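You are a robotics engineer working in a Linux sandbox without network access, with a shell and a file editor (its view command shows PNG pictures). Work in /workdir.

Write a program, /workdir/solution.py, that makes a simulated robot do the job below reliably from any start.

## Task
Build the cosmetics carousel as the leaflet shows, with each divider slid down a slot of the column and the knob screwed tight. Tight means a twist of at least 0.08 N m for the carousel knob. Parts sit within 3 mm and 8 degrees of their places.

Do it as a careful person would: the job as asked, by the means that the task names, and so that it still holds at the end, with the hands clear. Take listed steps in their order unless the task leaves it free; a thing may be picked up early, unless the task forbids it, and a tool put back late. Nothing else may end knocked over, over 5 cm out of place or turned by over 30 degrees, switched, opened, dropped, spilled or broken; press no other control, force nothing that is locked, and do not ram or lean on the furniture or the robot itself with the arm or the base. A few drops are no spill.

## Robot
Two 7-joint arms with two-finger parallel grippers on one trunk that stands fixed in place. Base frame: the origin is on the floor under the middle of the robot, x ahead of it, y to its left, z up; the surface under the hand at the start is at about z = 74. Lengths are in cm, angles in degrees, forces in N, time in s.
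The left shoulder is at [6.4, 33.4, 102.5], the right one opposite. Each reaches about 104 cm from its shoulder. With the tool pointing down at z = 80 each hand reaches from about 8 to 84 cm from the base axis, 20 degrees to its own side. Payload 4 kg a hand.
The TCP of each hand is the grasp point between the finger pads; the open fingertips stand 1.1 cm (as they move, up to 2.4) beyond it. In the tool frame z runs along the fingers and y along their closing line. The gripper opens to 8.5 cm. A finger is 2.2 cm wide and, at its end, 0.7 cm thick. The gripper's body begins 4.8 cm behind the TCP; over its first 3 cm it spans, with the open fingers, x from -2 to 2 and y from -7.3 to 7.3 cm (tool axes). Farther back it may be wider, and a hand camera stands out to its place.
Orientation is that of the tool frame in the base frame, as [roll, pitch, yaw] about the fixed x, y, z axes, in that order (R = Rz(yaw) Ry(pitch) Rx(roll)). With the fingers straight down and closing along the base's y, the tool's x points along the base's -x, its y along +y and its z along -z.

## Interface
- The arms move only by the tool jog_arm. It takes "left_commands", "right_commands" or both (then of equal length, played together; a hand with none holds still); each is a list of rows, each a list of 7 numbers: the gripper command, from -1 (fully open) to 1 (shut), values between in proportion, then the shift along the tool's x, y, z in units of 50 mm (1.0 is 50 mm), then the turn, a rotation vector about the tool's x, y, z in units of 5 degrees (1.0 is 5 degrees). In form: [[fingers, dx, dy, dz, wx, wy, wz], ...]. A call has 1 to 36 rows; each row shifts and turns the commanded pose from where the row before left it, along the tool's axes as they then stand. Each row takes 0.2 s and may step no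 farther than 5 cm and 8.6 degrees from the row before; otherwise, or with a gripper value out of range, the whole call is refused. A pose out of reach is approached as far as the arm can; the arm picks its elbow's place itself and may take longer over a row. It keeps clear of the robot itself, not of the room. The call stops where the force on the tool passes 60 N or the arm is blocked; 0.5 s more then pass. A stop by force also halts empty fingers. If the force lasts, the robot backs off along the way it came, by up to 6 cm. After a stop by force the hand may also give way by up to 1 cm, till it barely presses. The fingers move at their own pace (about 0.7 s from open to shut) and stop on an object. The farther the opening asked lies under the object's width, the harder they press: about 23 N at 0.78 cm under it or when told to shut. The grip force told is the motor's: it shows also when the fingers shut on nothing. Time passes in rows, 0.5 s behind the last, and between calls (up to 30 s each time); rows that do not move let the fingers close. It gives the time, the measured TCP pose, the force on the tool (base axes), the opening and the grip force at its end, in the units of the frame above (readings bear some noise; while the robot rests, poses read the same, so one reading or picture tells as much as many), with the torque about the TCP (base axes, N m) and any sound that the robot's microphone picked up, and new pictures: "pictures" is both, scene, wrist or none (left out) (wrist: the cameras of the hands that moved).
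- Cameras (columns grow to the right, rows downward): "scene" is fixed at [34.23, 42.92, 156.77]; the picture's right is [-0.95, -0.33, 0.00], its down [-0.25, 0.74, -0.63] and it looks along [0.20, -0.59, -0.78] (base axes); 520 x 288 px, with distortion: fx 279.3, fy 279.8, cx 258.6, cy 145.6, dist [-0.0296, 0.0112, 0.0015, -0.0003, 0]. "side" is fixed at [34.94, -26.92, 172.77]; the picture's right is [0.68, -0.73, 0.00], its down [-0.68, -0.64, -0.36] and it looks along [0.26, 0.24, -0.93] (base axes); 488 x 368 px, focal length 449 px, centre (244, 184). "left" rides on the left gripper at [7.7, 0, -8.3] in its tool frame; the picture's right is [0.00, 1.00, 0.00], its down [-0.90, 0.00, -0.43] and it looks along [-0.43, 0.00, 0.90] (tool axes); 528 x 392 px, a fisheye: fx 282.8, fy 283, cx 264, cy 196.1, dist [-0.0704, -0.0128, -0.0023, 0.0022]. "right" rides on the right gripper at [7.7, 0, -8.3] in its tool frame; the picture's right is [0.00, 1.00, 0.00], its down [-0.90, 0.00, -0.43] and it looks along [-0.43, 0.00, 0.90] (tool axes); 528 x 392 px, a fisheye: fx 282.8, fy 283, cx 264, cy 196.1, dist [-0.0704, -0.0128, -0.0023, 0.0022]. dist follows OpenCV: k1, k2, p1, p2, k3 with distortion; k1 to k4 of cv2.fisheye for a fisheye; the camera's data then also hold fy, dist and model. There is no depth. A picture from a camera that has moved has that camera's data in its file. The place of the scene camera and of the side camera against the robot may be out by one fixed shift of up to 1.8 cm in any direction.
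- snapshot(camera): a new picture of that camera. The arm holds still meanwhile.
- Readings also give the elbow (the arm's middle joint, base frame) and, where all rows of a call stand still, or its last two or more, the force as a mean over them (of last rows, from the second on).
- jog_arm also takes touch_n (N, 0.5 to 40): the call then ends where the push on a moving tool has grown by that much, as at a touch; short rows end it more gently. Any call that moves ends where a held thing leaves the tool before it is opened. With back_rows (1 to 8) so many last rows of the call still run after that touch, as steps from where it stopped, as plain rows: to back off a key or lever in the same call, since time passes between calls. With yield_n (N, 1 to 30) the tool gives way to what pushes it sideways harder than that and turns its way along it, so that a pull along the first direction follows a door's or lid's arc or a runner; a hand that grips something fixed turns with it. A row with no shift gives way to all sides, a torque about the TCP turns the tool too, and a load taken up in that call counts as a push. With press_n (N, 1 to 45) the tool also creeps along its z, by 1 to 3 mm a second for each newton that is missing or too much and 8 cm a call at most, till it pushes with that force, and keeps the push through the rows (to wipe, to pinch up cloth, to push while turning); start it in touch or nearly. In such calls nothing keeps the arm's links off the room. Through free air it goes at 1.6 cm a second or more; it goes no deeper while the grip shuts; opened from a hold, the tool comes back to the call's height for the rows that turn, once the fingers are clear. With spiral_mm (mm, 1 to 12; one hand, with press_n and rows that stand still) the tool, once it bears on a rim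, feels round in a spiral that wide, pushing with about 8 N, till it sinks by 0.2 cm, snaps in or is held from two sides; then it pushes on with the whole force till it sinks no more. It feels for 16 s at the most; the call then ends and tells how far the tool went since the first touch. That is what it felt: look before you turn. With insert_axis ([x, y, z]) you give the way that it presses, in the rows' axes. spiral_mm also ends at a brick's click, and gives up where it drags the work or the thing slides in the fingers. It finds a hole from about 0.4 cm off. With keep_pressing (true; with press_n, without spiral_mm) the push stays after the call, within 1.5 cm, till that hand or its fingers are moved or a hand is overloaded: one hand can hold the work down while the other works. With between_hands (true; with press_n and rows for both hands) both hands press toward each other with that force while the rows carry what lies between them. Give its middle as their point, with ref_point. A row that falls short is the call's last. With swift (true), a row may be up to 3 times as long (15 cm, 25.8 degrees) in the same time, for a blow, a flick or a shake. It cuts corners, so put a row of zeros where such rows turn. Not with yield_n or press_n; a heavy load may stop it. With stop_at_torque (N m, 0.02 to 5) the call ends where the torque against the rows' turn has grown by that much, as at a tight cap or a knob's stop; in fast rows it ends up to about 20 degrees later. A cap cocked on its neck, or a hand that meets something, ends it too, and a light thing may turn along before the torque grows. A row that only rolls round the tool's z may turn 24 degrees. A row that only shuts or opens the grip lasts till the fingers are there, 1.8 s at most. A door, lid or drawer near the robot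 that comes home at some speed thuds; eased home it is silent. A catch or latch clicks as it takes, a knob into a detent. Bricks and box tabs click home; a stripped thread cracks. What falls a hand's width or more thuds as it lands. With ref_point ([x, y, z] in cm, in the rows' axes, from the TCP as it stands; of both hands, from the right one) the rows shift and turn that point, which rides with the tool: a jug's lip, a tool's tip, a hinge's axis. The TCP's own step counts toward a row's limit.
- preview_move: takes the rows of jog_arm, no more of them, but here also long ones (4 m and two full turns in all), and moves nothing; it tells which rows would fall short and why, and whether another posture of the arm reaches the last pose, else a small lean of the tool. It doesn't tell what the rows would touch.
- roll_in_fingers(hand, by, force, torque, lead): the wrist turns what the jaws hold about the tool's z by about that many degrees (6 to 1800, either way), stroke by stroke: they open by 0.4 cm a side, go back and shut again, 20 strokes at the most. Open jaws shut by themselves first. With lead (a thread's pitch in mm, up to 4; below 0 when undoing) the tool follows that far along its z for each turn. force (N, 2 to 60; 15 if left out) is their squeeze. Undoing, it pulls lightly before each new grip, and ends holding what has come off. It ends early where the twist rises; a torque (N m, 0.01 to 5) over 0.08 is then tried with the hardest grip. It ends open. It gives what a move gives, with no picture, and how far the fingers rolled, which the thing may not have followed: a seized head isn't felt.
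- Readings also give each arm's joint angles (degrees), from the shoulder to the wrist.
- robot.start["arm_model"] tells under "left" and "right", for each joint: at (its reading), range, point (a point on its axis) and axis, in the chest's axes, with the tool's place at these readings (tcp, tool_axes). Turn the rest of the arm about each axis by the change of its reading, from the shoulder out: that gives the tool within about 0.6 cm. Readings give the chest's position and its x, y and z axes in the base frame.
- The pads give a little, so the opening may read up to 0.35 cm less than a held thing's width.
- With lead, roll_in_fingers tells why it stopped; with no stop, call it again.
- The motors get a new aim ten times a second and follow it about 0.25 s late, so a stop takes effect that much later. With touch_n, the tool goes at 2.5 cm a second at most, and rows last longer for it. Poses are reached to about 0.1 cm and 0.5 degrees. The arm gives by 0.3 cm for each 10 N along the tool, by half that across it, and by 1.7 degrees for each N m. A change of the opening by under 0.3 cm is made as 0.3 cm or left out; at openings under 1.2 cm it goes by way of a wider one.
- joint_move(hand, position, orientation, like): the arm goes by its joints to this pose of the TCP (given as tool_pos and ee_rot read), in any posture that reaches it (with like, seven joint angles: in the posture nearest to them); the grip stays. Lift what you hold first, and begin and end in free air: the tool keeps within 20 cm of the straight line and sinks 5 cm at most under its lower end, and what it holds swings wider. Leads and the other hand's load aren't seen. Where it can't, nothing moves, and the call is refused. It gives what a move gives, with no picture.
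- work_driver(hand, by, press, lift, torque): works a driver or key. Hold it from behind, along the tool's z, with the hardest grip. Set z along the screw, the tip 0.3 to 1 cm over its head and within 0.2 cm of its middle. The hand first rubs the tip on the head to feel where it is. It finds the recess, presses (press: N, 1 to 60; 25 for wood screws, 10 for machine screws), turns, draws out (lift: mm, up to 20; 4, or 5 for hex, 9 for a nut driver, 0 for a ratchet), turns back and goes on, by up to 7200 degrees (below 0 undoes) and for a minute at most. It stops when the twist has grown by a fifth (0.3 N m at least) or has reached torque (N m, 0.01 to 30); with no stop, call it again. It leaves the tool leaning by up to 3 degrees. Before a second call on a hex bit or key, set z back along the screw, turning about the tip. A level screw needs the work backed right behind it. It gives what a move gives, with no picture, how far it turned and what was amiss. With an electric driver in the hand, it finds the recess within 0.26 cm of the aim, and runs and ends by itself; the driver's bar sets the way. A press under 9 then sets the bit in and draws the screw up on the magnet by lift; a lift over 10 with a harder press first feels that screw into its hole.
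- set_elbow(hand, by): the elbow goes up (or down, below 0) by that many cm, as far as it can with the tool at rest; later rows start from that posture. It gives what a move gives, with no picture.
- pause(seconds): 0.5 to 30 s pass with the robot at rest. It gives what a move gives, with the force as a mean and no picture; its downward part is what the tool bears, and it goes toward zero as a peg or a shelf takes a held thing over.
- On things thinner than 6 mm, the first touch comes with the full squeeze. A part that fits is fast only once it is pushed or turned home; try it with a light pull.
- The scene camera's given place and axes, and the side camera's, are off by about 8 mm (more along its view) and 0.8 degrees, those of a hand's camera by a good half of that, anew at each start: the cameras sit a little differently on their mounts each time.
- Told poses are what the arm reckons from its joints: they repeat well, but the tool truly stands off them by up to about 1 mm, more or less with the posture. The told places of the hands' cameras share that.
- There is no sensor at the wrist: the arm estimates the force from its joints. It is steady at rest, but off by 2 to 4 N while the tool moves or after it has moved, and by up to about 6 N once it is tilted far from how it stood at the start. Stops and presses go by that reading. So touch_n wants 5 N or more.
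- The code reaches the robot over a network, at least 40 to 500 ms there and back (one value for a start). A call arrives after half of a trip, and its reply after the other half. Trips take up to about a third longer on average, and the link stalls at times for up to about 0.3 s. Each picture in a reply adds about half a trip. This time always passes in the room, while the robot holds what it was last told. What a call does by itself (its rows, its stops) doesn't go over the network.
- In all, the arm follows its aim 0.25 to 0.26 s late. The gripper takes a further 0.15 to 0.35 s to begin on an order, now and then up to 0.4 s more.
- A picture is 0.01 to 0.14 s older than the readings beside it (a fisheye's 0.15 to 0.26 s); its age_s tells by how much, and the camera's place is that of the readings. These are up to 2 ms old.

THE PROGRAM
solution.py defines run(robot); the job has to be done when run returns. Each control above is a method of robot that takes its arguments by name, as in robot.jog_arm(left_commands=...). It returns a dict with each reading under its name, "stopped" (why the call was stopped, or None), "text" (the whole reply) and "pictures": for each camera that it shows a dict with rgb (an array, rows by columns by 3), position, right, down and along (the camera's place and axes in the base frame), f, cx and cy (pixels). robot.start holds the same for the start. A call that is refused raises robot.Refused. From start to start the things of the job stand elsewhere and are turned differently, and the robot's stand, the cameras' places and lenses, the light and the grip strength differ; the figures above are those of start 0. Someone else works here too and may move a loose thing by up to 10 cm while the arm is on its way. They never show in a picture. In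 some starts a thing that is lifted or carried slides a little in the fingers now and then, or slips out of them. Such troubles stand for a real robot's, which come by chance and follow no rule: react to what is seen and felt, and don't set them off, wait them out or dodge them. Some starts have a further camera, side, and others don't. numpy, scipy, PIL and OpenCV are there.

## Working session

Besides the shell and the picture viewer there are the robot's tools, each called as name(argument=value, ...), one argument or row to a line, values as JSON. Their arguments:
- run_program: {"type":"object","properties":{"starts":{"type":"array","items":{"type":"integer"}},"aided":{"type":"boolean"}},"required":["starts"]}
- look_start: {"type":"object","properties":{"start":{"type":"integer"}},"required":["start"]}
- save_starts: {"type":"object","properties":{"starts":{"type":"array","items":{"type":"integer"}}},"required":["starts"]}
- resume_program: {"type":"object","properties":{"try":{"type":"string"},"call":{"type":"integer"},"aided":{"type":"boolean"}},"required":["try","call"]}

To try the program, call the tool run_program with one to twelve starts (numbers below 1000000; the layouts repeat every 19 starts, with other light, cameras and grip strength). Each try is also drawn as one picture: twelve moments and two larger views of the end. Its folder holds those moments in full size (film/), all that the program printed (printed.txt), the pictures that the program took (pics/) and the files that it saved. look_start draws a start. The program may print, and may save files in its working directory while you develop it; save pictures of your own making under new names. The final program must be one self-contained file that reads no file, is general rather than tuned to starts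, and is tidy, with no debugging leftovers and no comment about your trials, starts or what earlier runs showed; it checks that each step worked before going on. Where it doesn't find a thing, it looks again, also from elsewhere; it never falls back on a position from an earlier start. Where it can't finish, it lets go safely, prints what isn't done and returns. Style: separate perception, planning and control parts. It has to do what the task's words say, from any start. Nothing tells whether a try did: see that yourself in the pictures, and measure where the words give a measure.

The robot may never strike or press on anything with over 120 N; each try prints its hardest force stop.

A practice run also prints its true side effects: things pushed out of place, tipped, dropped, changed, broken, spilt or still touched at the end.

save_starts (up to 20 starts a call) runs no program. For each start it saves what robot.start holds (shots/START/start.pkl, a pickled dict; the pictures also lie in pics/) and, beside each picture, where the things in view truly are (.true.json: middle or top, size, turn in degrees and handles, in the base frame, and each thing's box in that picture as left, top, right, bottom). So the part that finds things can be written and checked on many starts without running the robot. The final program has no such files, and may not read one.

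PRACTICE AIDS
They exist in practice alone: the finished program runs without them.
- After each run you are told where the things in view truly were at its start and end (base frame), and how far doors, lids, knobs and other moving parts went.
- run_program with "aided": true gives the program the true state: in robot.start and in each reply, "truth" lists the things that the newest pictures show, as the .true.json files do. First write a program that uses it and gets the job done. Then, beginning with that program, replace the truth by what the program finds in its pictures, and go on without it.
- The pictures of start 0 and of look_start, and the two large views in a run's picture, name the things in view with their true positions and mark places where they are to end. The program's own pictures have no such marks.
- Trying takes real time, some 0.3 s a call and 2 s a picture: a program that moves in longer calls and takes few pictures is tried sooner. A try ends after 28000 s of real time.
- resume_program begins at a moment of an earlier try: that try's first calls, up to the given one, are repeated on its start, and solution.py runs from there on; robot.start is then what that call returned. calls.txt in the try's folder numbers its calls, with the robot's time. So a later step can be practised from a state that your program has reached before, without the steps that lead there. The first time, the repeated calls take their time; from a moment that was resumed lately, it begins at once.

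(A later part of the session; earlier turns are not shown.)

```bash
cd /workdir; ls; ls dev runs src; wc -l src/*.py
```

```text
cache
dev
pics
runs
shots
solution.py
src
start0
tools_truth.py
v
dev:
a1.py
ba.py
base.py
base2.py
c1.py
cal1.py
cal_0.0.pkl
cal_0.5.pkl
crop.py
cs.py
drops.py
drops2.py
e1.py
e2.py
e3.py
ed.py
f1.py
f2.py
f3.py
fingers.pkl
fingers0.01.pkl
fingers0.6.pkl
ih.py
l.sh
lib.py
m2.py
mk.sh
mont.py
noroll.py
ov1.py
ov2.py
ov3.py
p1.py
p2.sh
p3.sh
p4.py
pc.py
plan_view.py
probe.py
r1.py
rec.py
replay.py
rl.py
sv.py
t1.py
t10.py
t11.py
t12.py
t13.py
t14.py
t15.py
t16.py
t17.py
t18.py
t19.py
t2.py
t20.py
t21.py
t22.py
t23.py
t24.py
t25.py
t26.py
t3.py
t4.py
t5.py
t6.py
t7.py
t8.py
t9.py
unused.py
v.sh
w.sh
x1.py

runs:
002_start1
003_start0
003_start10
003_start13
003_start14
004_start13
004_start15
004_start3
004_start4
004_start7
005_start13
005_start15
005_start3
005_start7
006_start19
006_start20
006_start21
006_start22
006_start23
006_start24
006_start25
006_start26
006_start27
006_start28
006_start29
006_start30
007_start28
007_start31
007_start32
007_start33
007_start34
007_start35
007_start36
007_start37
008_start19
008_start21
008_start22
008_start25
009_start21
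010_start19
010_start20
010_start21
010_start22
010_start24
010_start25
010_start28
010_start29
011_start21
011_start24
011_start29
011_start38
011_start43
011_start47
012_start21
013_start29
013_start38
013_start43
013_start47
014_start39
014_start40
015_start41
015_start42

src:
00_head.py
10_shapes.py
12_models.py
20_view.py
22_camera.py
24_search.py
26_scene.py
30_reach.py
32_plan.py
40_control.py
50_job.py
   162 src/00_head.py
   127 src/10_shapes.py
   126 src/12_models.py
   298 src/20_view.py
    46 src/22_camera.py
   200 src/24_search.py
   286 src/26_scene.py
    64 src/30_reach.py
   373 src/32_plan.py
   185 src/40_control.py
   390 src/50_job.py
  2257 total
```

```bash
cd /workdir; cat src/50_job.py
```

```text
# ==================================================================================================
# The job
# ==================================================================================================

PATIENCE = 14  # so many troubles, or regrips, are borne with each part


@dataclasses.dataclass
class Record:
    """What has happened with one part so far."""

    last_seen: np.ndarray = None
    regrips: int = 0  # times that it was set down on the table
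    fumbles: int = 0  # grips in a row that didn't get it
    stuck: int = 0  # times that no grip was found
    misses: int = 0  # times that it didn't go where it was to go
    troubles: int = 0


class Builder:
    """Builds the carousel part by part, looking before and after each step."""

    def __init__(self, robot):
        self.link = Link(robot)
        self.arms = [Arm(self.link, side) for side in ("left", "right")]
        self.scene = Scene()
        self.planner = Planner(self.scene, self.arms)
        self.records = {name: Record() for name in PARTS}
        self.tight = False

    # ------------------------------------------------------------------------------------- moving

    def travel(self, arm, tool):
        try:
            way = self.planner.route(arm, tool)
            if way is None:
                raise OutOfReach(arm, "has no free way to")
            arm.go(*way)
        except OutOfReach:
            self.planner.failed.append(tool)
            raise

    def park(self, arm):
        place = self.planner.rest(arm)
        if level_gap(arm.pose, place) > 3:
            self.travel(arm, place)
            arm.raise_elbow()

    def unwind(self, arm):
        """Brings an arm, by its joints, into an easy posture high over the table."""
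        arm.move(at_height(arm.pose, max(arm.pose[2, 3], self.scene.table + 28)))
        arm.unwind(pose([50, 0.7 * arm.reach.shoulder[1], self.scene.table + 33], facing(0)))

    def employ(self, arm):
        """Takes the other arm out of this one's way, and readies this one."""
        self.park(next(other for other in self.arms if other is not arm))
        if arm.wound_up():
            self.unwind(arm)

    # ------------------------------------------------------------------------------------ looking

    def look_from(self, arm, tool):
        self.travel(arm, tool)
        return arm.look()

    def look_at_hold(self, arm, tool=None):
        """Takes a view, from a tool pose if one is given, and sees how the part is held."""
        view = arm.look() if tool is None else self.look_from(arm, tool)
        arm.held = find_in_hand(arm.held, view, self.scene.others())
        return view.holding(arm.held)

    def shot_pair(self, x, y, apart, z, lean):
        """Brings the open hands to either side of a place, and returns a shot of each."""
        tools = [pose([x, y + sign * apart, z], facing(0, lean)) for sign in (1, -1)]
        self.link.jog({arm.side: arm.rows_through([tool]) for arm, tool in zip(self.arms, tools)})
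        return [arm.shot() for arm in self.arms]

    def calibrated_views(self, pairs):
        views = []
        for arm, shots in zip(self.arms, zip(*pairs)):
            arm.camera.find_mount(shots)
            arm.camera.find_grey(shots[:2])
            views += [arm.camera.view(*shot) for shot in shots]
        return views

    def survey(self):
        """Finds the board from near the robot, then everything else from over the board."""
        pairs, height = [[arm.camera.first_shot for arm in self.arms]], self.scene.table + 27
        for arm in self.arms:
            arm.raise_elbow()
        for x, apart, lean in ((47, 14, 20), (54, 12, 30), (58, 30, 30)):
            pairs.append(self.shot_pair(x, 0, apart, height, lean))
            if self.scene.find_setting(self.calibrated_views(pairs)):
                break
        else:
            raise Trouble("the parts board isn't to be seen")
        x, y, _ = self.scene.things["board"].position
        pairs.append(self.shot_pair(x - 3, y, 29, height - 1, 22))
        pairs.append(self.shot_pair(x, y, 12, height + 1, 28))
        views = self.calibrated_views(pairs)
        self.scene.find_setting(views)
        self.scene.find_parts(PARTS, views)

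    def overview(self, points):
        """Views from over each of the points."""
        views = []
        for arm, tool in filter(None, map(self.planner.overlook, points)):
            with contextlib.suppress(OutOfReach):
                self.employ(arm)
                arm.opening = OPEN
                views.append(self.look_from(arm, tool))
        return views

    def hunt(self, name):
        """Looks for a missing part round where it was last seen, then all over the table. Its fall
        may have moved the carousel."""
        scene, record = self.scene, self.records[name]
        middle, record.last_seen = record.last_seen, None
        if middle is not None:
            views = self.overview(middle + [(0, 9, 0), (-8, 0, 0), (0, -9, 0)])
            if scene.by_carousel(middle, 18) and scene.find_carousel(views):
                scene.find_filled(views)
            scene.search(name, scene.volume(views, middle, (24, 24), 0.6), scene.seats(name)[:4])
        if name not in scene.things:
            points = scene.things["board"].position + grid((-22, 0), (-32, -11, 11, 32), [0])
            scene.find_parts([name], self.overview(points))
        if name not in scene.things:
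            raise Trouble(f"the {name} isn't to be found")

    def lose(self, name):
        """Gives up what is known of a part, so that it is hunted for next."""
        self.records[name].last_seen = self.scene.things.pop(name).position

    def refind(self, name, views):
        self.records[name].last_seen = self.scene.things[name].position
        if not self.scene.refind(name, views):
            raise Trouble(f"the {name} isn't where it was")

    # --------------------------------------------------------------------------------- picking up

    def plan_move(self, name, earlier=None):
        record = self.records[name]
        plan = record.fumbles < 3 and self.planner.next_move(name, earlier, record.regrips)
        if not plan:
            self.dislodge(name)
            raise Trouble(f"there is no room or reach to grip the {name}")
        return plan

    def dislodge(self, name):
        """Has a part that can't be gripped looked at anew; if that didn't help, drags it first."""
        record = self.records[name]
        way = (record.stuck or record.fumbles) and self.planner.drag(self.scene.things[name])
        record.stuck, record.fumbles = record.stuck + 1, 0
        if way:
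            arm, tool, shift = way
            self.employ(arm)
            arm.grip(0.3)
            self.travel(arm, raised(tool, 4))
            arm.lower(raised(tool, -0.8), step=0.4)
            arm.drag(shift)
            arm.move(raised(arm.pose, 5), step=2)
        self.lose(name)

    def approach(self, name):
        """Looks closely at a part until the plan for it stands, and returns that."""
        plan = self.plan_move(name)
        for _ in range(3):
            arm, earlier = plan.arm, plan
            self.employ(arm)
            arm.opening = opening_for(plan.pinch)
            peeks = self.planner.peeks(arm, plan.tool, self.scene.things[name])
            self.refind(name, [self.look_from(arm, tool) for tool in peeks])
            plan = self.plan_move(name, earlier)
            if plan.arm is arm and alike(plan.tool, earlier.tool):
                return plan
        self.employ(plan.arm)
        self.travel(plan.arm, raised(plan.tool, 5))
        return plan

    def fetch(self, name):
        """Grips a part and lifts it clear, unless a close look shows it in its seat."""
        plan, record = self.approach(name), self.records[name]
        if self.is_seated(name):
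            return
        arm = plan.arm
        arm.plan, arm.opening = plan, opening_for(plan.pinch)
        arm.go(raised(plan.tool, 4), raised(plan.tool, 2), step=2)
        arrived = arm.lower(plan.tool) <= 0.35
        hold = shifted(plan.hold, apply(inverse(arm.pose), plan.tool[:3, 3]) * [1, 0, 1])
        if arrived:
            arm.grip(0)
        if not (arrived and arm.grips()):
            record.fumbles += 1
            self.planner.failed += [plan.tool] * (record.fumbles > 1)
            raise Trouble(f"the fingers {'missed' if arrived else 'ran into'} the {name}")
        record.fumbles = 0
        if name == "knob" and self.scene.on_rod(self.scene.things[name]):
            arm.unscrew()
        arm.held = self.scene.things.pop(name).moved(hold)
        arm.go(self.planner.way_out(arm, 1.5 if name == "foot" else 3.5), step=1.5)

    # ------------------------------------------------------------------------------------ placing

    def choose_end(self, arm, goal):
        """Which of a goal's places to take the held part to, and the tool pose there."""
        tools, costs = self.planner.ends(arm, arm.held.pose, arm.plan.pinch, goal)
        index, _ = self.planner.best_end(arm.held.name, arm.plan.pinch, tools, costs)
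        if index is None:
            raise BadGrip(f"the {arm.held.name} can't be put in place as it is held")
        return index, tools[index]

    def release(self, arm, place):
        """Lets go of the part, lifts the hand off it, and returns views of it."""
        thing, arm.held = arm.held.moved(place), None
        self.scene.things[thing.name] = thing
        try:
            arm.grip(opening_for(arm.plan.pinch))
            high, low = self.planner.peeks(arm, arm.pose, thing)
            arm.go(low, step=2)
            return [arm.look(), self.look_from(arm, high)]
        except Trouble:
            self.lose(thing.name)
            raise

    def set_down(self, arm, goal):
        """Puts the held part on the table, and sees how it lies."""
        name, record = arm.held.name, self.records[arm.held.name]
        self.look_at_hold(arm, raised(self.choose_end(arm, goal)[1], 2.5))
        index, end = self.choose_end(arm, goal)
        self.travel(arm, raised(end, 2))
        if arm.lower(end, step=0.4) > 0.7 and not record.misses:
            record.misses += 1
            raise Trouble(f"something is in the way of the {name}")
        record.regrips += 1
        self.refind(name, self.release(arm, goal.places[index]))

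    def aim(self, arm):
        """Sights the held part and its way in. Returns its seat, and the pose above that at which
        it starts to go in."""
        name, scene = arm.held.name, self.scene
        goal = self.planner.seated(arm.held)
        index, end = self.choose_end(arm, goal)
        marks, clearance = grid([0], [0], [0, -0.6, -1.2]), 1.3
        if name in DIVIDERS:
            marks, clearance = np.vstack([marks, grid([-1.8, 1.8], [-1.8, 1.8], [-2.0])]), 3.4
        tip = raised(scene.things["foot"].pose, FOOT.half[2])
        over = raised(end, goal.rise - arm.plan.pinch.drop + clearance)
        sights = self.planner.sights(arm, over, tip[:3, 3] + marks)
        if not scene.find_carousel([self.look_at_hold(arm, tool) for tool in sights]):
            sights = [shifted(over, (-2, y, 9)) for y in (-7, 7)]
            scene.find_carousel([self.look_at_hold(arm, tool) for tool in sights])
            raise Trouble("the carousel isn't to be seen")
        if level_gap(scene.things["foot"].pose, tip) > 1.5:
            raise Trouble("the carousel isn't where it was")
        seat = scene.seats(name)[index]
        return seat, raised(seat, goal.rise)

    def enter(self, arm, entry):
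        """Starts the held part onto the rod or into its slot; after a miss it aims a bit aside."""
        name, misses = arm.held.name, self.records[arm.held.name].misses
        depth, needed = (0.9, 0.3) if name == "knob" else (1.2, 0.6)
        aim = shifted(entry, 0.12 * min(misses, 1) * heading(137 * misses))
        over = raised(aim @ inverse(arm.held.pose), 1.4)
        arm.go(at_height(over, max(arm.pose[2, 3], over[2, 3])), over, step=2.5)
        self.look_at_hold(arm)
        tool = aim @ inverse(arm.held.pose)
        sunk = depth - arm.lower(raised(tool, 0.4), raised(tool, -depth), step=0.25)
        if sunk < needed + 0.08 and "dish" not in name:
            arm.feel_for_hole(5 if misses else 3)
        return self.is_in(arm, entry, needed)

    def is_in(self, arm, entry, depth):
        """Whether the held part's lower end is seen to be so far down the rod or the slot."""
        self.look_at_hold(arm)
        shape = arm.held.shape
        nose = np.array([3.2 if shape is DIVIDER else 0, 0, -shape.half[2]])
        way = apply(arm.load.pose, nose) - apply(entry, nose)
        return arm.grips() and way[2] < -depth and np.hypot(*way[:2]) < 0.55

    def slide_home(self, arm, seat, entry):
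        """Takes a part that has entered down to its seat; one that sticks is left to slide."""
        way = arm.load.position[2] - seat[2, 3] - arm.plan.pinch.drop
        return (way < 0.15 or arm.lower(raised(arm.pose, -way), touch=12.0) < 1
                or self.is_in(arm, entry, 0.6))

    def insert(self, arm):
        """Takes the held part to its seat, or screws it there, and sees whether it sits right."""
        name, screwed = arm.held.name, arm.held.shape is KNOB
        seat, entry = self.aim(arm)
        if not (self.enter(arm, entry) and (screwed or self.slide_home(arm, seat, entry))):
            self.records[name].misses += 1
            raise Trouble(f"the {name} didn't go in")
        self.tight = screwed and any(arm.roll(900, TIGHT) for _ in range(5))
        height = 0.7 if screwed else arm.load.position[2] - seat[2, 3]
        views = self.release(arm, seat)
        if not self.scene.shows(name, seat, height, views):
            self.refind(name, views)
        if not self.is_seated(name):
            raise Trouble(f"the {name} doesn't sit right")

    # ---------------------------------------------------------------------------------- the whole

    def is_seated(self, name):
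        """Whether a part was seen in its seat; the foot's is on the free table."""
        ready = {"foot": self.records[name].regrips > 0, "knob": self.tight}.get(name, True)
        return ready and self.scene.seat_of(name) is not None

    def advance(self, name):
        """Takes the next step with a part."""
        arm = next((arm for arm in self.arms if arm.held), None)
        if arm is None and name not in self.scene.things:
            self.hunt(name)
        elif arm is None:
            self.fetch(name)
        elif arm.plan.goal.final:
            self.insert(arm)
        else:
            self.set_down(arm, arm.plan.goal)

    def regain(self, trouble):
        """After a trouble: notes what has left the hands, and lifts the hands clear."""
        for arm in self.arms:
            if arm.held and not arm.grips():
                self.records[arm.held.name].last_seen, arm.held = arm.load.position, None
            if arm.held and isinstance(trouble, BadGrip):
                arm.plan = arm.plan._replace(goal=self.planner.aside(arm.load))
            if not arm.held and arm.opening == 0:
                arm.grip(opening_for(arm.plan.pinch))
            arm.move(self.planner.way_out(arm, 0), step=1.5)
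        if isinstance(trouble, OutOfReach):
            self.unwind(trouble.arm)

    def missing(self):
        return [name for name in PARTS if name not in self.scene.built]

    def next_part(self):
        """The next part in the leaflet's order; among the dividers, one that isn't stuck."""
        missing = self.missing()
        peers = [name for name in missing if PARTS[name] == PARTS[missing[0]]]
        return min(peers, key=lambda name: self.records[name].stuck)

    def build(self):
        """Works on the parts until all are built in."""
        while self.missing():
            name = self.next_part()
            record = self.records[name]
            try:
                self.advance(name)
            except Trouble as trouble:
                record.troubles += 1
                with contextlib.suppress(Trouble):
                    self.regain(trouble)
                if record.troubles > PATIENCE:
                    raise
            if self.is_seated(name):
                self.scene.things[name].pose = self.scene.seat_of(name)
                self.scene.built.append(name)
            elif record.regrips > PATIENCE:
                raise Trouble(f"no grip was found that seats the {name}")

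    def let_go(self, arm):
        """Puts the held part on the free table or, failing that, on whatever is under it."""
        with contextlib.suppress(Trouble):
            self.set_down(arm, self.planner.aside(arm.load))
        if arm.held:
            arm.lower(at_height(arm.pose, self.scene.table + 2))
            arm.held = None
            arm.grip(opening_for(arm.plan.pinch))
            arm.move(self.planner.way_out(arm, 5), step=2)

    def finish(self):
        """Puts down whatever is still held, and takes the hands clear."""
        for arm in self.arms:
            with contextlib.suppress(Trouble):
                if arm.held:
                    self.let_go(arm)
                self.park(arm)


def run(robot):
    builder = Builder(robot)
    try:
        builder.survey()
        builder.build()
    except Trouble as trouble:
        print(f"Not done: {', '.join(builder.missing())} ({trouble}).")
    else:
        print("The carousel is built and its knob is tight.")
    finally:
        builder.finish()
```

```bash
cd /workdir; cat src/40_control.py
```

```text
# ==================================================================================================
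# Control
# ==================================================================================================

TOUCH = 7.0  # N
PRESS = 8.0  # N
TIGHT = 0.15  # N m, well over the 0.08 that count as tight
THREAD_PITCH = 1.25  # mm


class Trouble(Exception):
    """A step didn't go as planned; it may be tried again."""


class OutOfReach(Trouble):
    """An arm couldn't take up a pose."""

    def __init__(self, arm, how):
        super().__init__(f"the {arm.side} arm {how} a pose")
        self.arm = arm


class BadGrip(Trouble):
    """A part is held in a way that doesn't serve."""


class Link:
    """The robot, and its latest readings."""

    def __init__(self, robot):
        self.robot, self.readings = robot, robot.start

    def call(self, control, **arguments):
        """Runs a control and returns why it was stopped, or None."""
        try:
            self.readings = getattr(self.robot, control)(**arguments)
        except self.robot.Refused as refusal:
            raise Trouble(f"{control} was refused: {refusal}") from refusal
        return self.readings["stopped"]

    def jog(self, rows, **options):
        """Plays the rows of one or both hands, given by side, in calls of the allowed length."""
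        count = max(map(len, rows.values()))
        rows = {f"{side}_commands": some + [some[-1][:1] + [0.0] * 6] * (count - len(some))
                for side, some in rows.items()}
        for first in range(0, count, 36):
            commands = {key: some[first:first + 36] for key, some in rows.items()}
            stopped = self.call("jog_arm", **commands, **options)
            if stopped:
                return stopped
        return None


class Arm:
    """One arm with its gripper and its camera. A held thing is kept in the tool's frame."""

    def __init__(self, link, side):
        self.link, self.side = link, side
        self.reach = Reach(side, link.readings)
        self.opening, self.held, self.plan = OPEN, None, None
        self.camera = Camera(link.readings["pictures"][side], self.pose)

    def reading(self, name):
        return self.link.readings[f"{self.side}_{name}"]

    @property
    def pose(self):
        rotation = Rotation.from_euler("xyz", self.reading("ee_rot"), degrees=True)
        return pose(self.reading("tool_pos"), rotation.as_matrix())

    @property
    def width(self):
        return float(np.clip(self.reading("grip_width"), 0, OPEN))

    @property
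    def load(self):
        """The held thing in the base frame."""
        return self.held.moved(self.pose @ self.held.pose)

    @property
    def azimuth(self):
        """The hand's azimuth, unwrapped by the last joint's angle."""
        twist = self.reading("joint angles")[6] * (-1 if self.side == "left" else 1)
        rough = self.reach.azimuth(self.pose) + twist
        return rough + wrap(facing_angles(self.pose[:3, :3])[0] - rough)

    def sweep(self, waypoints, step=4.5, turn_step=8.0):
        return self.reach.sweep(self.pose, self.azimuth, waypoints, step, turn_step)

    def rows(self, poses):
        """The rows of jog_arm that step through the poses."""
        fingers, rows = 1 - 2 * self.opening / OPEN, []
        for before, after in zip([self.pose, *poses], poses):
            step = inverse(before) @ after
            rows.append(np.r_[fingers, step[:3, 3] / 5, turn_vector(step[:3, :3]) / 5].tolist())
        return rows

    def rows_through(self, waypoints, step=4.5):
        """Rows that lead through the waypoints and let the arm come to rest at the last."""
        return self.rows(self.sweep(waypoints, step) + [waypoints[-1]] * 2)

    def move(self, *waypoints, step=4.5, **options):
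        """Moves through the waypoints and returns why the move was stopped, or None."""
        return self.link.jog({self.side: self.rows_through(waypoints, step)}, **options)

    def go(self, *waypoints, step=4.5):
        """Moves through free air, and makes sure that the hand has arrived with its load."""
        stopped = self.move(*waypoints, step=step)
        if self.held and not self.grips():
            raise Trouble(f"the {self.held.name} slipped out of the fingers")
        if stopped:
            raise Trouble(f"a move was stopped: {stopped}")
        if not alike(self.pose, waypoints[-1], 0.6, 3):
            raise OutOfReach(self, "fell short of")

    def lower(self, *waypoints, step=0.5, touch=TOUCH):
        """Goes down through the waypoints until it bears on something; a stop with nothing borne
        comes from the force estimate's error. Returns the height that is left."""
        for _ in range(4):
            before = self.pose[2, 3]
            ahead = [waypoint for waypoint in waypoints[:-1] if waypoint[2, 3] < before]
            stopped = self.move(*ahead, waypoints[-1], step=step, touch_n=touch)
            left = self.pose[2, 3] - waypoints[-1][2, 3]
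            bears = self.reading("force")[2] > touch - 2
            if not stopped or bears or left < 0.2 or before - self.pose[2, 3] < 0.15:
                break
        return left

    def grip(self, opening):
        self.opening = opening
        self.link.jog({self.side: self.rows([self.pose])})

    def grips(self):
        """Whether the jaws are as far apart as the planned pinch has it."""
        width = self.plan.pinch.width
        return max(width - 0.45, 0.1) < self.width < width + 0.45

    def press_down(self, poses, **options):
        down = (-self.pose[2, :3]).tolist()
        self.link.jog({self.side: self.rows(poses)}, press_n=PRESS, insert_axis=down, **options)

    def feel_for_hole(self, width_mm):
        """Lets what the hand holds feel its way down into a hole that it has just missed."""
        self.press_down([self.pose] * 3, spiral_mm=width_mm)

    def drag(self, shift):
        """Slides what lies under the finger tips along the table."""
        self.press_down([self.pose] * 3 + self.sweep([shifted(self.pose, shift)], 0.6))

    def roll(self, angle, torque):
        """Turns what the jaws hold along a thread. Returns whether the twist rose to the torque."""
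        stopped = self.link.call("roll_in_fingers", hand=self.side, by=angle, force=15,
                                 torque=torque, lead=float(np.copysign(THREAD_PITCH, angle)))
        return "torque" in (stopped or "")

    def unscrew(self):
        """Undoes the nut between the jaws until they hold it free of its thread."""
        for _ in range(5):
            self.roll(-900, 3 * TIGHT)
            if self.grips():
                return
        raise Trouble("the knob doesn't come off its thread")

    def raise_elbow(self):
        with contextlib.suppress(Trouble):
            self.link.call("set_elbow", hand=self.side, by=15)

    def wound_up(self):
        """Whether the joints have strayed far from the posture that the plans reckon with."""
        joints = self.reading("joint angles")
        return joints[1] < 0 or max(abs(joints[2]), abs(joints[4])) > 110

    def unwind(self, tool):
        """Goes to a tool pose by the joints, into the usual posture."""
        angles = Rotation.from_matrix(tool[:3, :3]).as_euler("xyz", degrees=True)
        self.link.call("joint_move", hand=self.side, position=tool[:3, 3].tolist(),
                       orientation=angles.tolist(), like=[0, 25, 0, 80, 0, 75, 0])

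    def shot(self):
        return self.link.robot.snapshot(camera=self.side)["pictures"][self.side], self.pose

    def look(self):
        return self.camera.view(*self.shot(), self.width)
```

```bash
cd /workdir; cat src/32_plan.py src/30_reach.py
```

```text
# How a shape is pinched, in its own frame: the point between the pads, the closing line, the width
# there, the least height of the finger tips, and from how far over its seat it is let go (None for
# a pinch that can't seat it).
Pinch = collections.namedtuple("Pinch", "anchor axis width floor drop")
# Where a part is to go: its possible poses with a cost for each, how far above them it sets out,
# and whether that is its seat in the carousel.
Goal = collections.namedtuple("Goal", "places costs rise final")
# A grip: the arm, its tool pose, the part's pose in the tool frame, the pinch, and its goal.
Plan = collections.namedtuple("Plan", "arm tool hold pinch goal")

ANY = -np.inf


def both_ways(*pinches):
    return [pinch._replace(axis=sign * pinch.axis) for pinch in pinches for sign in (1, -1)]


PINCHES = {
    FOOT: [Pinch((0, 0, 5.2), Y, 0.8, ANY, 0.0)],
    BEARING: [Pinch((0, 0, 0), Y, 5.1, -0.55, 0.3)],
    LARGE_DISH: both_ways(Pinch((8.33, 0, 0), X, 0.3, -0.5, 0.15)),
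    COLUMN: [Pinch((0, 0, 3.2), Y, 3.6, ANY, 0.1), Pinch((0, 0, 1.0), Y, 3.6, ANY, 0.2)],
    DIVIDER: both_ways(
        Pinch((0.5, 0, 3.15), Y, 0.4, ANY, 0.1), Pinch((0, 0, 3.6), X, 6.8, ANY, 4.4),
        Pinch((-2.4, 0, 3.3), Y, 0.4, ANY, None), Pinch((-2.4, 0, 0), Y, 0.4, ANY, None),
        Pinch((2.9, 0, 0), Y, 0.85, ANY, None), Pinch((0, 0, 1.0), X, 6.8, ANY, None)),
    SMALL_DISH: both_ways(Pinch((5.05, 0, 0), X, 0.3, -0.17, 0.15)),
    WASHER: [Pinch((0, 0, 0), Y, 2.7, -0.4, 0.35)],
    KNOB: [Pinch((0, 0, 0.6), Y, 2.8, ANY, 0.25)],
}
# The turns that lay a shape on its side, about the line along which it is then pinched.
LYING = {COLUMN: 90 * Y, KNOB: 90 * Y, DIVIDER: 90 * X}
FLIP = pose(rotation=turn(180 * X))
LEANS = np.array([pose(rotation=turn(lean * Y))
                  for lean in (-45, -36, -25, -12, 0, 12, 24, 35, 45, 55, 63)])
PAD_HALF = 1.1
WORST = 40.0  # the highest cost at which a grip is still tried


def opening_for(pinch):
    return min(pinch.width + 2.2, OPEN)


def tip_corners(*widths):
    """The corners of both finger tips at each of the openings, in the tool frame."""
    return np.array([(x, side * (width / 2 + y), finger_tip(width)) for width in widths
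                     for x, y, side in grid((-PAD_HALF, PAD_HALF), (0, 0.72), (-1, 1))])


def bites(thing, tools, width):
    """For tool poses: whether both pads get a hold on a thing."""
    depths = finger_tip(width) - np.arange(0.1, 2 * PAD_HALF, 0.2)
    pads = [grid(spread(1.0, 0.2), [side * max(width / 2 - 0.15, 0)], depths) for side in (1, -1)]
    return np.all([thing.distance(apply(tools, pad)).min(1) < 0.02 for pad in pads], axis=0)


def equivalents(thing):
    """The poses of a thing that look alike."""
    if thing.shape.round:
        tipped = spin(bearing_of(thing.axis)) @ turn(angle_between(thing.axis, UP) * Y)
        return pose(thing.position, tipped) @ SPINS
    turns = QUARTERS if thing.shape is COLUMN else QUARTERS[:1]
    return thing.pose @ np.concatenate([turns, turns @ FLIP])


def slant(tools):
    """A cost for tool poses that lean, most of all sideways or with the camera low."""
    x, y, z = np.degrees(np.arcsin(np.clip(np.moveaxis(tools[..., 2, :3], -1, 0), -1, 1)))
    return np.where(x > 0, x / 55, x / 30) ** 2 + (y / 12) ** 2 + np.maximum(z + 25, 0) ** 2 / 30


def detour(places, position):
    """A cost for carrying a part from a position to places."""
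    return 0.01 * np.linalg.norm(places[:, :3, 3] - position, axis=1)


class Planner:
    """Chooses grips, places and ways that the arms can reach and that keep clear of the scene.
    It shuns the tool poses that have failed."""

    def __init__(self, scene, arms):
        self.scene, self.arms, self.failed = scene, arms, []

    def room(self, tool, width, held=None, ignore=()):
        """The least gap that the hand, and what it holds, keep to the scene."""
        points, margins = hand_skin(round(width * 5) / 5)
        gap = (self.scene.distance(apply(tool, points), ignore) - margins).min()
        if held:
            gap = min(gap, self.scene.distance(apply(tool, held.skin()), ignore).min())
        return float(gap)

    def effort(self, arm, tools, rise):
        """The cost of working at tool poses, and up to some height over them."""
        cost = slant(tools) + (arm.reach.strain(tools) + arm.reach.strain(raised(tools, rise))) / 2
        return cost + sum(3.0 * alike(tools, tool) for tool in self.failed)

    # -------------------------------------------------------------------------------------- goals

    def free_spot(self, name, wish, radius):
        """A roomy place on the bare table in front of the board, near the wished one."""
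        scene = self.scene
        front = scene.things["board"].position[0] - BOARD.half[0]
        spots = grid(np.arange(front - 18, front - 3, 1.5), spread(42, 1.5), [scene.table])
        costs = 0.1 * np.linalg.norm(spots[:, :2] - wish, axis=1)
        for thing in scene.others(name):
            gaps = thing.distance(spots + min(thing.position[2] - scene.table, 3) * UP)
            costs += np.maximum(radius - 5 * (thing.shape is BOARD) - gaps, 0) ** 2 / 8
        for offset in (np.zeros(3), *(0.5 * radius * SPINS[::4, :3, 0])):
            costs += 1 - scene.bare(spots + offset)
        return spots[costs.argmin()]

    def free_places(self, thing, height):
        """Poses of any heading over the free table: midway for the foot, else to either side."""
        if thing.shape is FOOT:
            spots = [self.free_spot(thing.name, (46, 0), 15)]
        else:
            radius = thing.shape.half[0] + 10
            spots = [self.free_spot(thing.name, (54, y), radius) for y in (-24, 24)]
        return np.concatenate([pose(spot + height * UP) @ SPINS for spot in spots])

    def standing(self, thing):
        """The goal of setting a part upright on the free table."""
        places = self.free_places(thing, thing.shape.half[2])
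        return Goal(places, detour(places, thing.position), 4.0, False)

    def lying(self, thing):
        """The goal of laying a part on the free table, turned so that it can be stood up next."""
        tipped = [pose(rotation=turn(sign * LYING[thing.shape])) for sign in (1, -1)]
        spots = self.free_places(thing, np.abs(tipped[0][2, :3]) @ thing.shape.half)
        places, costs = np.concatenate([spots @ tip for tip in tipped]), []
        for place in places:
            ways = bearing_of(-place[:3, 2]) + np.array([0] if thing.shape is KNOB else [0, 180])
            tools = np.array([pose(place[:3, 3] + 2 * UP, facing(way + back, lean))
                              for way in ways for back, lean in ((0, 55), (180, -36))])
            efforts = np.min([self.effort(arm, tools, 6) for arm in self.arms], axis=0)
            usable = [effort for tool, effort in zip(tools, efforts)
                      if effort < WORST / 2 and self.room(tool, 5, ignore=[thing.name]) > 0]
            costs.append(min(usable, default=WORST / 2))
        return Goal(places, np.array(costs) + detour(places, thing.position), 4.0, False)

    def aside(self, thing):
        """The goal of setting a part on the free table, tilted as it is."""
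        tilt = pose(rotation=thing.pose[:3, :3])
        places = self.free_places(thing, -apply(tilt, thing.shape.skin)[:, 2].min()) @ tilt
        return Goal(places, detour(places, thing.position), 4.0, False)

    def seated(self, thing):
        """The goal of setting a part in its seat, from over the rod's tip or the column's top."""
        shape, height = PARTS[thing.name]
        entry = PARTS["column"][1] + COLUMN.half[2] if shape is DIVIDER else 2 * FOOT.half[2]
        return Goal(self.scene.seats(thing.name), 0.0, entry - height + shape.half[2], True)

    # -------------------------------------------------------------------------------------- grips

    def grasps(self, thing):
        """Yields the pinches of a thing, each with a pose of the thing and tool poses that make it.
        These are drawn back as far as the finger tips need to clear what the thing lies on."""
        for place, pinch in itertools.product(equivalents(thing), PINCHES[thing.shape]):
            closing, anchor = rotate(place, pinch.axis), apply(place, np.array(pinch.anchor, float))
            if abs(closing[2]) > 0.8:
                continue
            down = unit(closing[2] * closing - UP)
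            tools = (pose(anchor, np.column_stack([np.cross(closing, down), closing, down]))
                     @ LEANS @ pose((PAD_HALF - finger_tip(pinch.width)) * UP))
            backs = np.arange(0, 2, 0.02)[:, None] * -down
            tips = apply(tools, tip_corners(pinch.width, opening_for(pinch)))[:, :, None] + backs
            gaps = self.scene.distance(tips.reshape(-1, 3), [thing.name], 0.1)
            heights = tips[..., 2] - anchor[2] + pinch.anchor[2]
            clear = np.all((gaps.reshape(heights.shape) > 0.05) & (heights > pinch.floor), axis=1)
            tools = shifted(tools, backs[clear.argmax(1)])
            yield pinch, place, tools[clear.any(1) & bites(thing, tools, pinch.width)]

    def ends(self, arm, hold, pinch, goal):
        """The tool poses that put a held thing at a goal's places, and their costs."""
        drop = pinch.drop if goal.final else 0.15
        tools = raised(goal.places @ inverse(hold), drop)
        return tools, self.effort(arm, tools, goal.rise) + goal.costs + drop

    def best_end(self, name, pinch, tools, costs):
        """Index and cost of the cheapest end pose at which the hand has room to let go."""
        for index in np.argsort(costs)[:12]:
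            gaps = (self.room(tools[index], width, ignore=[name])
                    for width in (pinch.width, opening_for(pinch)))
            if costs[index] < np.inf and all(gap > -0.1 for gap in gaps):
                return index, costs[index]
        return None, np.inf

    def crowding(self, name, tool, pinch):
        """A cost for the lack of room round a grasp; infinite where the hand would touch."""
        opening = opening_for(pinch)
        if self.room(tool, opening) < -0.03 or self.room(tool, pinch.width, ignore=[name]) < -0.1:
            return np.inf
        least = min(self.room(raised(tool, rise), opening) for rise in (0.6, 2.5, 5))
        return 6 * max(0.6 - least, 0) if least > 0 else np.inf

    def transfer(self, thing, grasps, goal, limit, earlier):
        """The best of the grasps by which a thing can also be set at the goal, or None if all cost
        more than the limit. An earlier plan is kept unless another is clearly better."""
        options = []
        for (pinch, place, tools), arm in itertools.product(grasps, self.arms):
            costs = 0.5 * self.effort(arm, tools, 6) + 0.005 * level_gap(arm.pose, place)
            if earlier and arm is earlier.arm:
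                costs -= alike(tools, earlier.tool)
            for tool, cost in zip(tools[costs < limit], costs[costs < limit]):
                plan = Plan(arm, tool, inverse(tool) @ place, pinch, goal)
                askew = thing.shape is KNOB and angle_between(-plan.hold[:3, 2], UP) > 3
                if not (goal.final and (askew or pinch.drop is None)):
                    ends = self.ends(arm, plan.hold, pinch, goal)
                    options.append((cost + ends[1].min(), cost, plan, ends))
        best, least = None, limit
        for bound, cost, plan, ends in sorted(options, key=lambda option: option[0]):
            if bound >= least:
                break
            cost += self.crowding(thing.name, plan.tool, plan.pinch)
            if cost < least:
                cost += self.best_end(thing.name, plan.pinch, *ends)[1]
            if cost < least:
                best, least = plan, cost
        return best

    def next_move(self, name, earlier=None, regrips=0):
        """Plans a part's way to its seat; if no grip serves well for that, to a better rest. The
        more often the part was set down already, the more awkward a grip is accepted."""
        thing = self.scene.things[name]
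        rests = [self.standing] + [self.lying] * (thing.shape in LYING)
        goals = [self.seated] * (name != "foot") + (rests[::-1] if name in DIVIDERS else rests)
        goals, grasps = [functools.lru_cache(goal) for goal in goals], list(self.grasps(thing))
        usual = 6 + 3 * regrips + 5 * (name in DIVIDERS)
        for limit, goal in itertools.product((usual, usual + 5, WORST), goals):
            plan = self.transfer(thing, grasps, goal(thing), limit, earlier)
            if plan:
                return plan
        aside = self.aside(thing)
        if any(level_gap(place, thing.pose) < 8 for place in aside.places):
            return None
        return self.transfer(thing, grasps, aside, WORST, earlier)

    def pulls(self, thing):
        """The level shifts along which a part is free to slide, first those into the open."""
        distance = functools.partial(self.scene.distance, ignore=[thing.name])
        skin = thing.skin() + 0.3 * UP
        around = thing.position + grid(spread(9, 1.5), spread(9, 1.5), [0.3, 2, 4, 7])
        shifts = [shift for length in (4, 8) for shift in length * SPINS[::2, :3, 0]
                  if all(distance(skin + share * shift).min() > -0.1 for share in (0.3, 0.6, 1))]
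        return sorted(shifts, key=lambda shift: np.mean(distance(around + shift) < 0.2))

    def drag(self, thing):
        """For a part that can't be gripped where it lies: an arm, the tool pose at which its shut
        fingers bear on the part, and the level shift that takes the part into the open. Or None."""
        skin, tools = thing.skin(), []
        offsets = 0.3 * thing.shape.radius * grid((0, -1, 1), (0, -1, 1), [0])
        for spot in thing.position + offsets[np.argsort(np.linalg.norm(offsets, axis=1))]:
            under = skin[np.linalg.norm((skin - spot)[:, :2], axis=1) < 0.9, 2]
            for azimuth, lean in grid(range(-90, 91, 45), (0, 25)) if len(under) else ():
                tip = pose([*spot[:2], under.max()], facing(azimuth, lean))
                tools.append(tip @ pose(-finger_tip(0) * UP))
        for shift, tool, arm in itertools.product(self.pulls(thing), tools, self.arms):
            way = np.array([shifted(tool, step) for step in (4 * UP, 0, shift / 2, shift)])
            gaps = (self.room(stop, 0, ignore=[thing.name]) for stop in way)
            if self.effort(arm, way, 4).max() < 6 and all(gap > 0.1 for gap in gaps):
                return arm, tool, shift
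        return None

    # -------------------------------------------------------------------------------------- views

    def vantages(self, arm, tool, points):
        """Yields tool poses, level with a given one, from which the camera sees points past the
        hand and its load, the best first, each with its line of sight."""
        view = arm.camera.foresee(tool, arm.width if arm.held else arm.opening).holding(arm.held)
        shifts = grid(spread(15, 1.5), spread(15, 1.5), [0])
        seeming = (points - shifts[:, None]).reshape(-1, 3)
        seen = view.in_frame(view.project(seeming), 30) & ~view.behind_hand(seeming, 0.3)
        rays = points.mean(0) - shifts - view.eye
        tools = shifted(np.tile(tool, (len(shifts), 1, 1)), shifts)
        costs = (30 * (1 - seen.reshape(len(shifts), -1).mean(1)) + np.linalg.norm(rays, axis=1)
                 + 0.5 * np.linalg.norm(shifts, axis=1) + arm.reach.strain(tools))
        width = max(arm.width, arm.opening)
        for index in np.argsort(costs)[:200]:
            if costs[index] < np.inf and self.room(tools[index], width, arm.held) > 0.5:
                yield tools[index], rays[index]

    def peeks(self, arm, tool, thing):
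        """Two tool poses from which to look at a thing under the hand: one from the side, and one
        close over a given pose."""
        low = raised(tool, 5)
        sight = thing.position - arm.camera.foresee(low, OPEN).eye
        for high, ray in self.vantages(arm, raised(tool, 9), thinned(thing.skin(), 24)):
            if angle_between(ray, sight) > 16:
                return high, low
        return raised(tool, 8), low

    def sights(self, arm, tool, points):
        """Two vantages, level with a tool pose, that show points from different sides; the better
        one comes last."""
        vantages = self.vantages(arm, tool, points)
        best, sight = next(vantages, (tool, UP))
        seconds = (other for other, ray in vantages if angle_between(ray, sight) > 22)
        return [*itertools.islice(seconds, 1), best]

    def overlook(self, point):
        """An empty arm and a tool pose that show the table round a point from above, or None."""
        tools = np.array([
            at_height(pose(point - back * heading(way), facing(way, lean)), self.scene.table + z)
            for way in range(-90, 91, 30) for z in (21, 26)
            for lean, back in ((0, 0), (20, 6), (35, 13))])
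        options = [(cost + 0.02 * level_gap(arm.pose, tool), arm, tool)
                   for arm in self.arms if not arm.held
                   for tool, cost in zip(tools, self.effort(arm, tools, 0))]
        for cost, arm, tool in sorted(options, key=lambda option: option[0]):
            if cost < 10 and self.room(tool, OPEN) > 2:
                return arm, tool
        return None

    # --------------------------------------------------------------------------------------- ways

    def way_out(self, arm, least):
        """The lowest tool pose straight over the present one where hand and load are free."""
        tools = [raised(arm.pose, rise) for rise in np.arange(least, 17, 0.5)]
        free = (tool for tool in tools if self.room(tool, arm.width, arm.held) > 0.8)
        return next(free, tools[-1])

    def rest(self, arm):
        """A tool pose to the arm's own side that leaves the table to the other arm."""
        side = np.sign(arm.reach.shoulder[1])
        tools = [pose([x, side * y, self.scene.table + z], facing(0))
                 for x, y, z in ((44, 50, 27), (36, 62, 27), (46, 48, 36), (46, 38, 27))]
        return max(tools, key=lambda tool: min(self.room(tool, OPEN), 2.5))

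    def ways(self, arm, goal):
        """Yields lists of waypoints to a tool pose: straight, then over ever greater heights."""
        def pulled_in(tool):
            inward = unit((arm.reach.shoulder - tool[:3, 3]) * [1, 1, 0])
            choices = [shifted(tool, pull * inward) for pull in (0, 3, 6, 10, 15, -5, -10)]
            return next((choice for choice in choices if arm.reach.strain(choice) < 4), tool)

        def righted(tool):
            return pulled_in(pose(tool[:3, 3], facing(facing_angles(tool[:3, :3])[0])))

        yield [goal]
        start, shoulder = arm.pose, arm.reach.shoulder
        for rise in (0, 2, 4, 7, 10, 14, 18, 23):
            height = max(start[2, 3], goal[2, 3]) + rise
            first, last = (pulled_in(at_height(end, height)) for end in (start, goal))
            yield [first, last, goal]
            yield [first, righted(first), righted(last), last, goal]
            middle = (first[:3, 3] + last[:3, 3]) / 2 - shoulder
            easy = pose(shoulder + 48 * unit(middle * [1, 1, 0]), facing(bearing_of(middle)))
            yield [first, at_height(easy, height), last, goal]

    def route(self, arm, goal):
        """Waypoints to a tool pose, in reach and clear of the scene, or None."""
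        width = arm.width if arm.held else max(arm.width, arm.opening)
        ends = [(end, self.room(end, width, arm.held)) for end in (arm.pose, goal)]
        best, least = None, 1.5
        for way in self.ways(arm, goal):
            way = [b for a, b in zip([arm.pose, *way], way) if b is goal or not alike(a, b, 0.3, 1)]
            tools = np.array(arm.sweep(way, 2.0, 6.0))
            if np.isinf(arm.reach.strain(tools[2:])).any():
                continue
            lack = 0.0
            for tool in tools:
                wanted = min(2.0, *(gap + 0.15 * level_gap(tool, end) for end, gap in ends))
                gap = self.room(tool, width, arm.held)
                lack = max(lack, (wanted - gap) * (1 if gap > 0.3 else 5))
                if lack >= least:
                    break
            if lack < 0.15:
                return way
            if lack < least:
                best, least = way, lack
        return best


# ==================================================================================================
# Planning
# ==================================================================================================


class Reach:
    """What one arm can do, reckoned with its elbow up."""

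    def __init__(self, side, start):
        joints = np.array(start["arm_model"][side]["point"], float)
        chest = pose(start["chest position"], np.array(start["chest axes"], float).T)
        self.shoulder = apply(chest, joints[1])
        self.upper, self.fore = (np.linalg.norm(joints[i + 2] - joints[i]) for i in (1, 3))

    def to_wrist(self, tool):
        return tool[..., :3, 3] - TOOL_LENGTH * tool[..., :3, 2] - self.shoulder

    def azimuth(self, tool):
        return bearing_of(self.to_wrist(tool))

    def posture(self, tool):
        """For tool poses: the reach that is left, and in degrees the upper arm's lean from upright
        and the wrist's bend and twist."""
        way = self.to_wrist(tool)
        length = np.linalg.norm(way, axis=-1)
        rise = np.arcsin(way[..., 2] / length)
        upper, fore = (np.arccos(np.clip((a * a + length ** 2 - b * b) / (2 * a * length), -1, 1))
                       for a, b in ((self.upper, self.fore), (self.fore, self.upper)))
        slope = (rise - fore)[..., None]
        forearm = unit(way * [1, 1, 0]) * np.cos(slope) + UP * np.sin(slope)
        x, y, z = (np.sum(forearm * tool[..., :3, axis], -1) for axis in range(3))
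        angles = np.degrees([np.pi / 2 - rise - upper, np.arccos(z), np.arctan2(y, x)])
        return self.upper + self.fore - length, *angles

    def strain(self, tool):
        """A cost for tool poses that grows toward the arm's limits and is infinite beyond."""
        spare, lean, bend, twist = self.posture(tool)
        across = -np.sign(self.shoulder[1]) * self.azimuth(tool)
        excesses = ((5 - spare, 4), (14 - lean, 30), (bend - 90, 100), (30 - bend, 100),
                    (across - 56, 100))
        cost = (twist / 130) ** 4 + sum(np.maximum(over, 0) ** 2 / ease for over, ease in excesses)
        within = ((spare > 1.0) & (spare < 45) & (lean > 0) & (bend < 110) & (np.abs(twist) < 158)
                  & (across < 75))
        return np.where(within, cost, np.inf)

    def sweep(self, start, azimuth, waypoints, step, turn_step=8.0):
        """The tool poses, one for each row, that lead through the waypoints, easing at each. The
        hand turns the way that keeps its twist in range, from the start's unwrapped azimuth."""
        poses, place, angles = [], start[:3, 3], np.r_[azimuth, facing_angles(start[:3, :3])[1:]]
        for waypoint in waypoints:
            goal = facing_angles(waypoint[:3, :3])
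            near = angles[0] if abs(wrap(goal[0] - angles[0])) < 12 else self.azimuth(waypoint)
            goal[0] = near + wrap(goal[0] - near)
            shift, change = waypoint[:3, 3] - place, goal - angles
            turned = np.hypot(*change[:2]) + abs(change[2])
            rows = max(np.linalg.norm(shift) / step, turned / turn_step)
            shares = np.ones(int(rows) + (2 if rows > 1 else 1))
            shares[[0, -1]] = 0.5
            for share in np.cumsum(shares) / shares.sum():
                poses.append(pose(place + share * shift, facing(*(angles + share * change))))
            place, angles = waypoint[:3, 3], goal
        return poses
```

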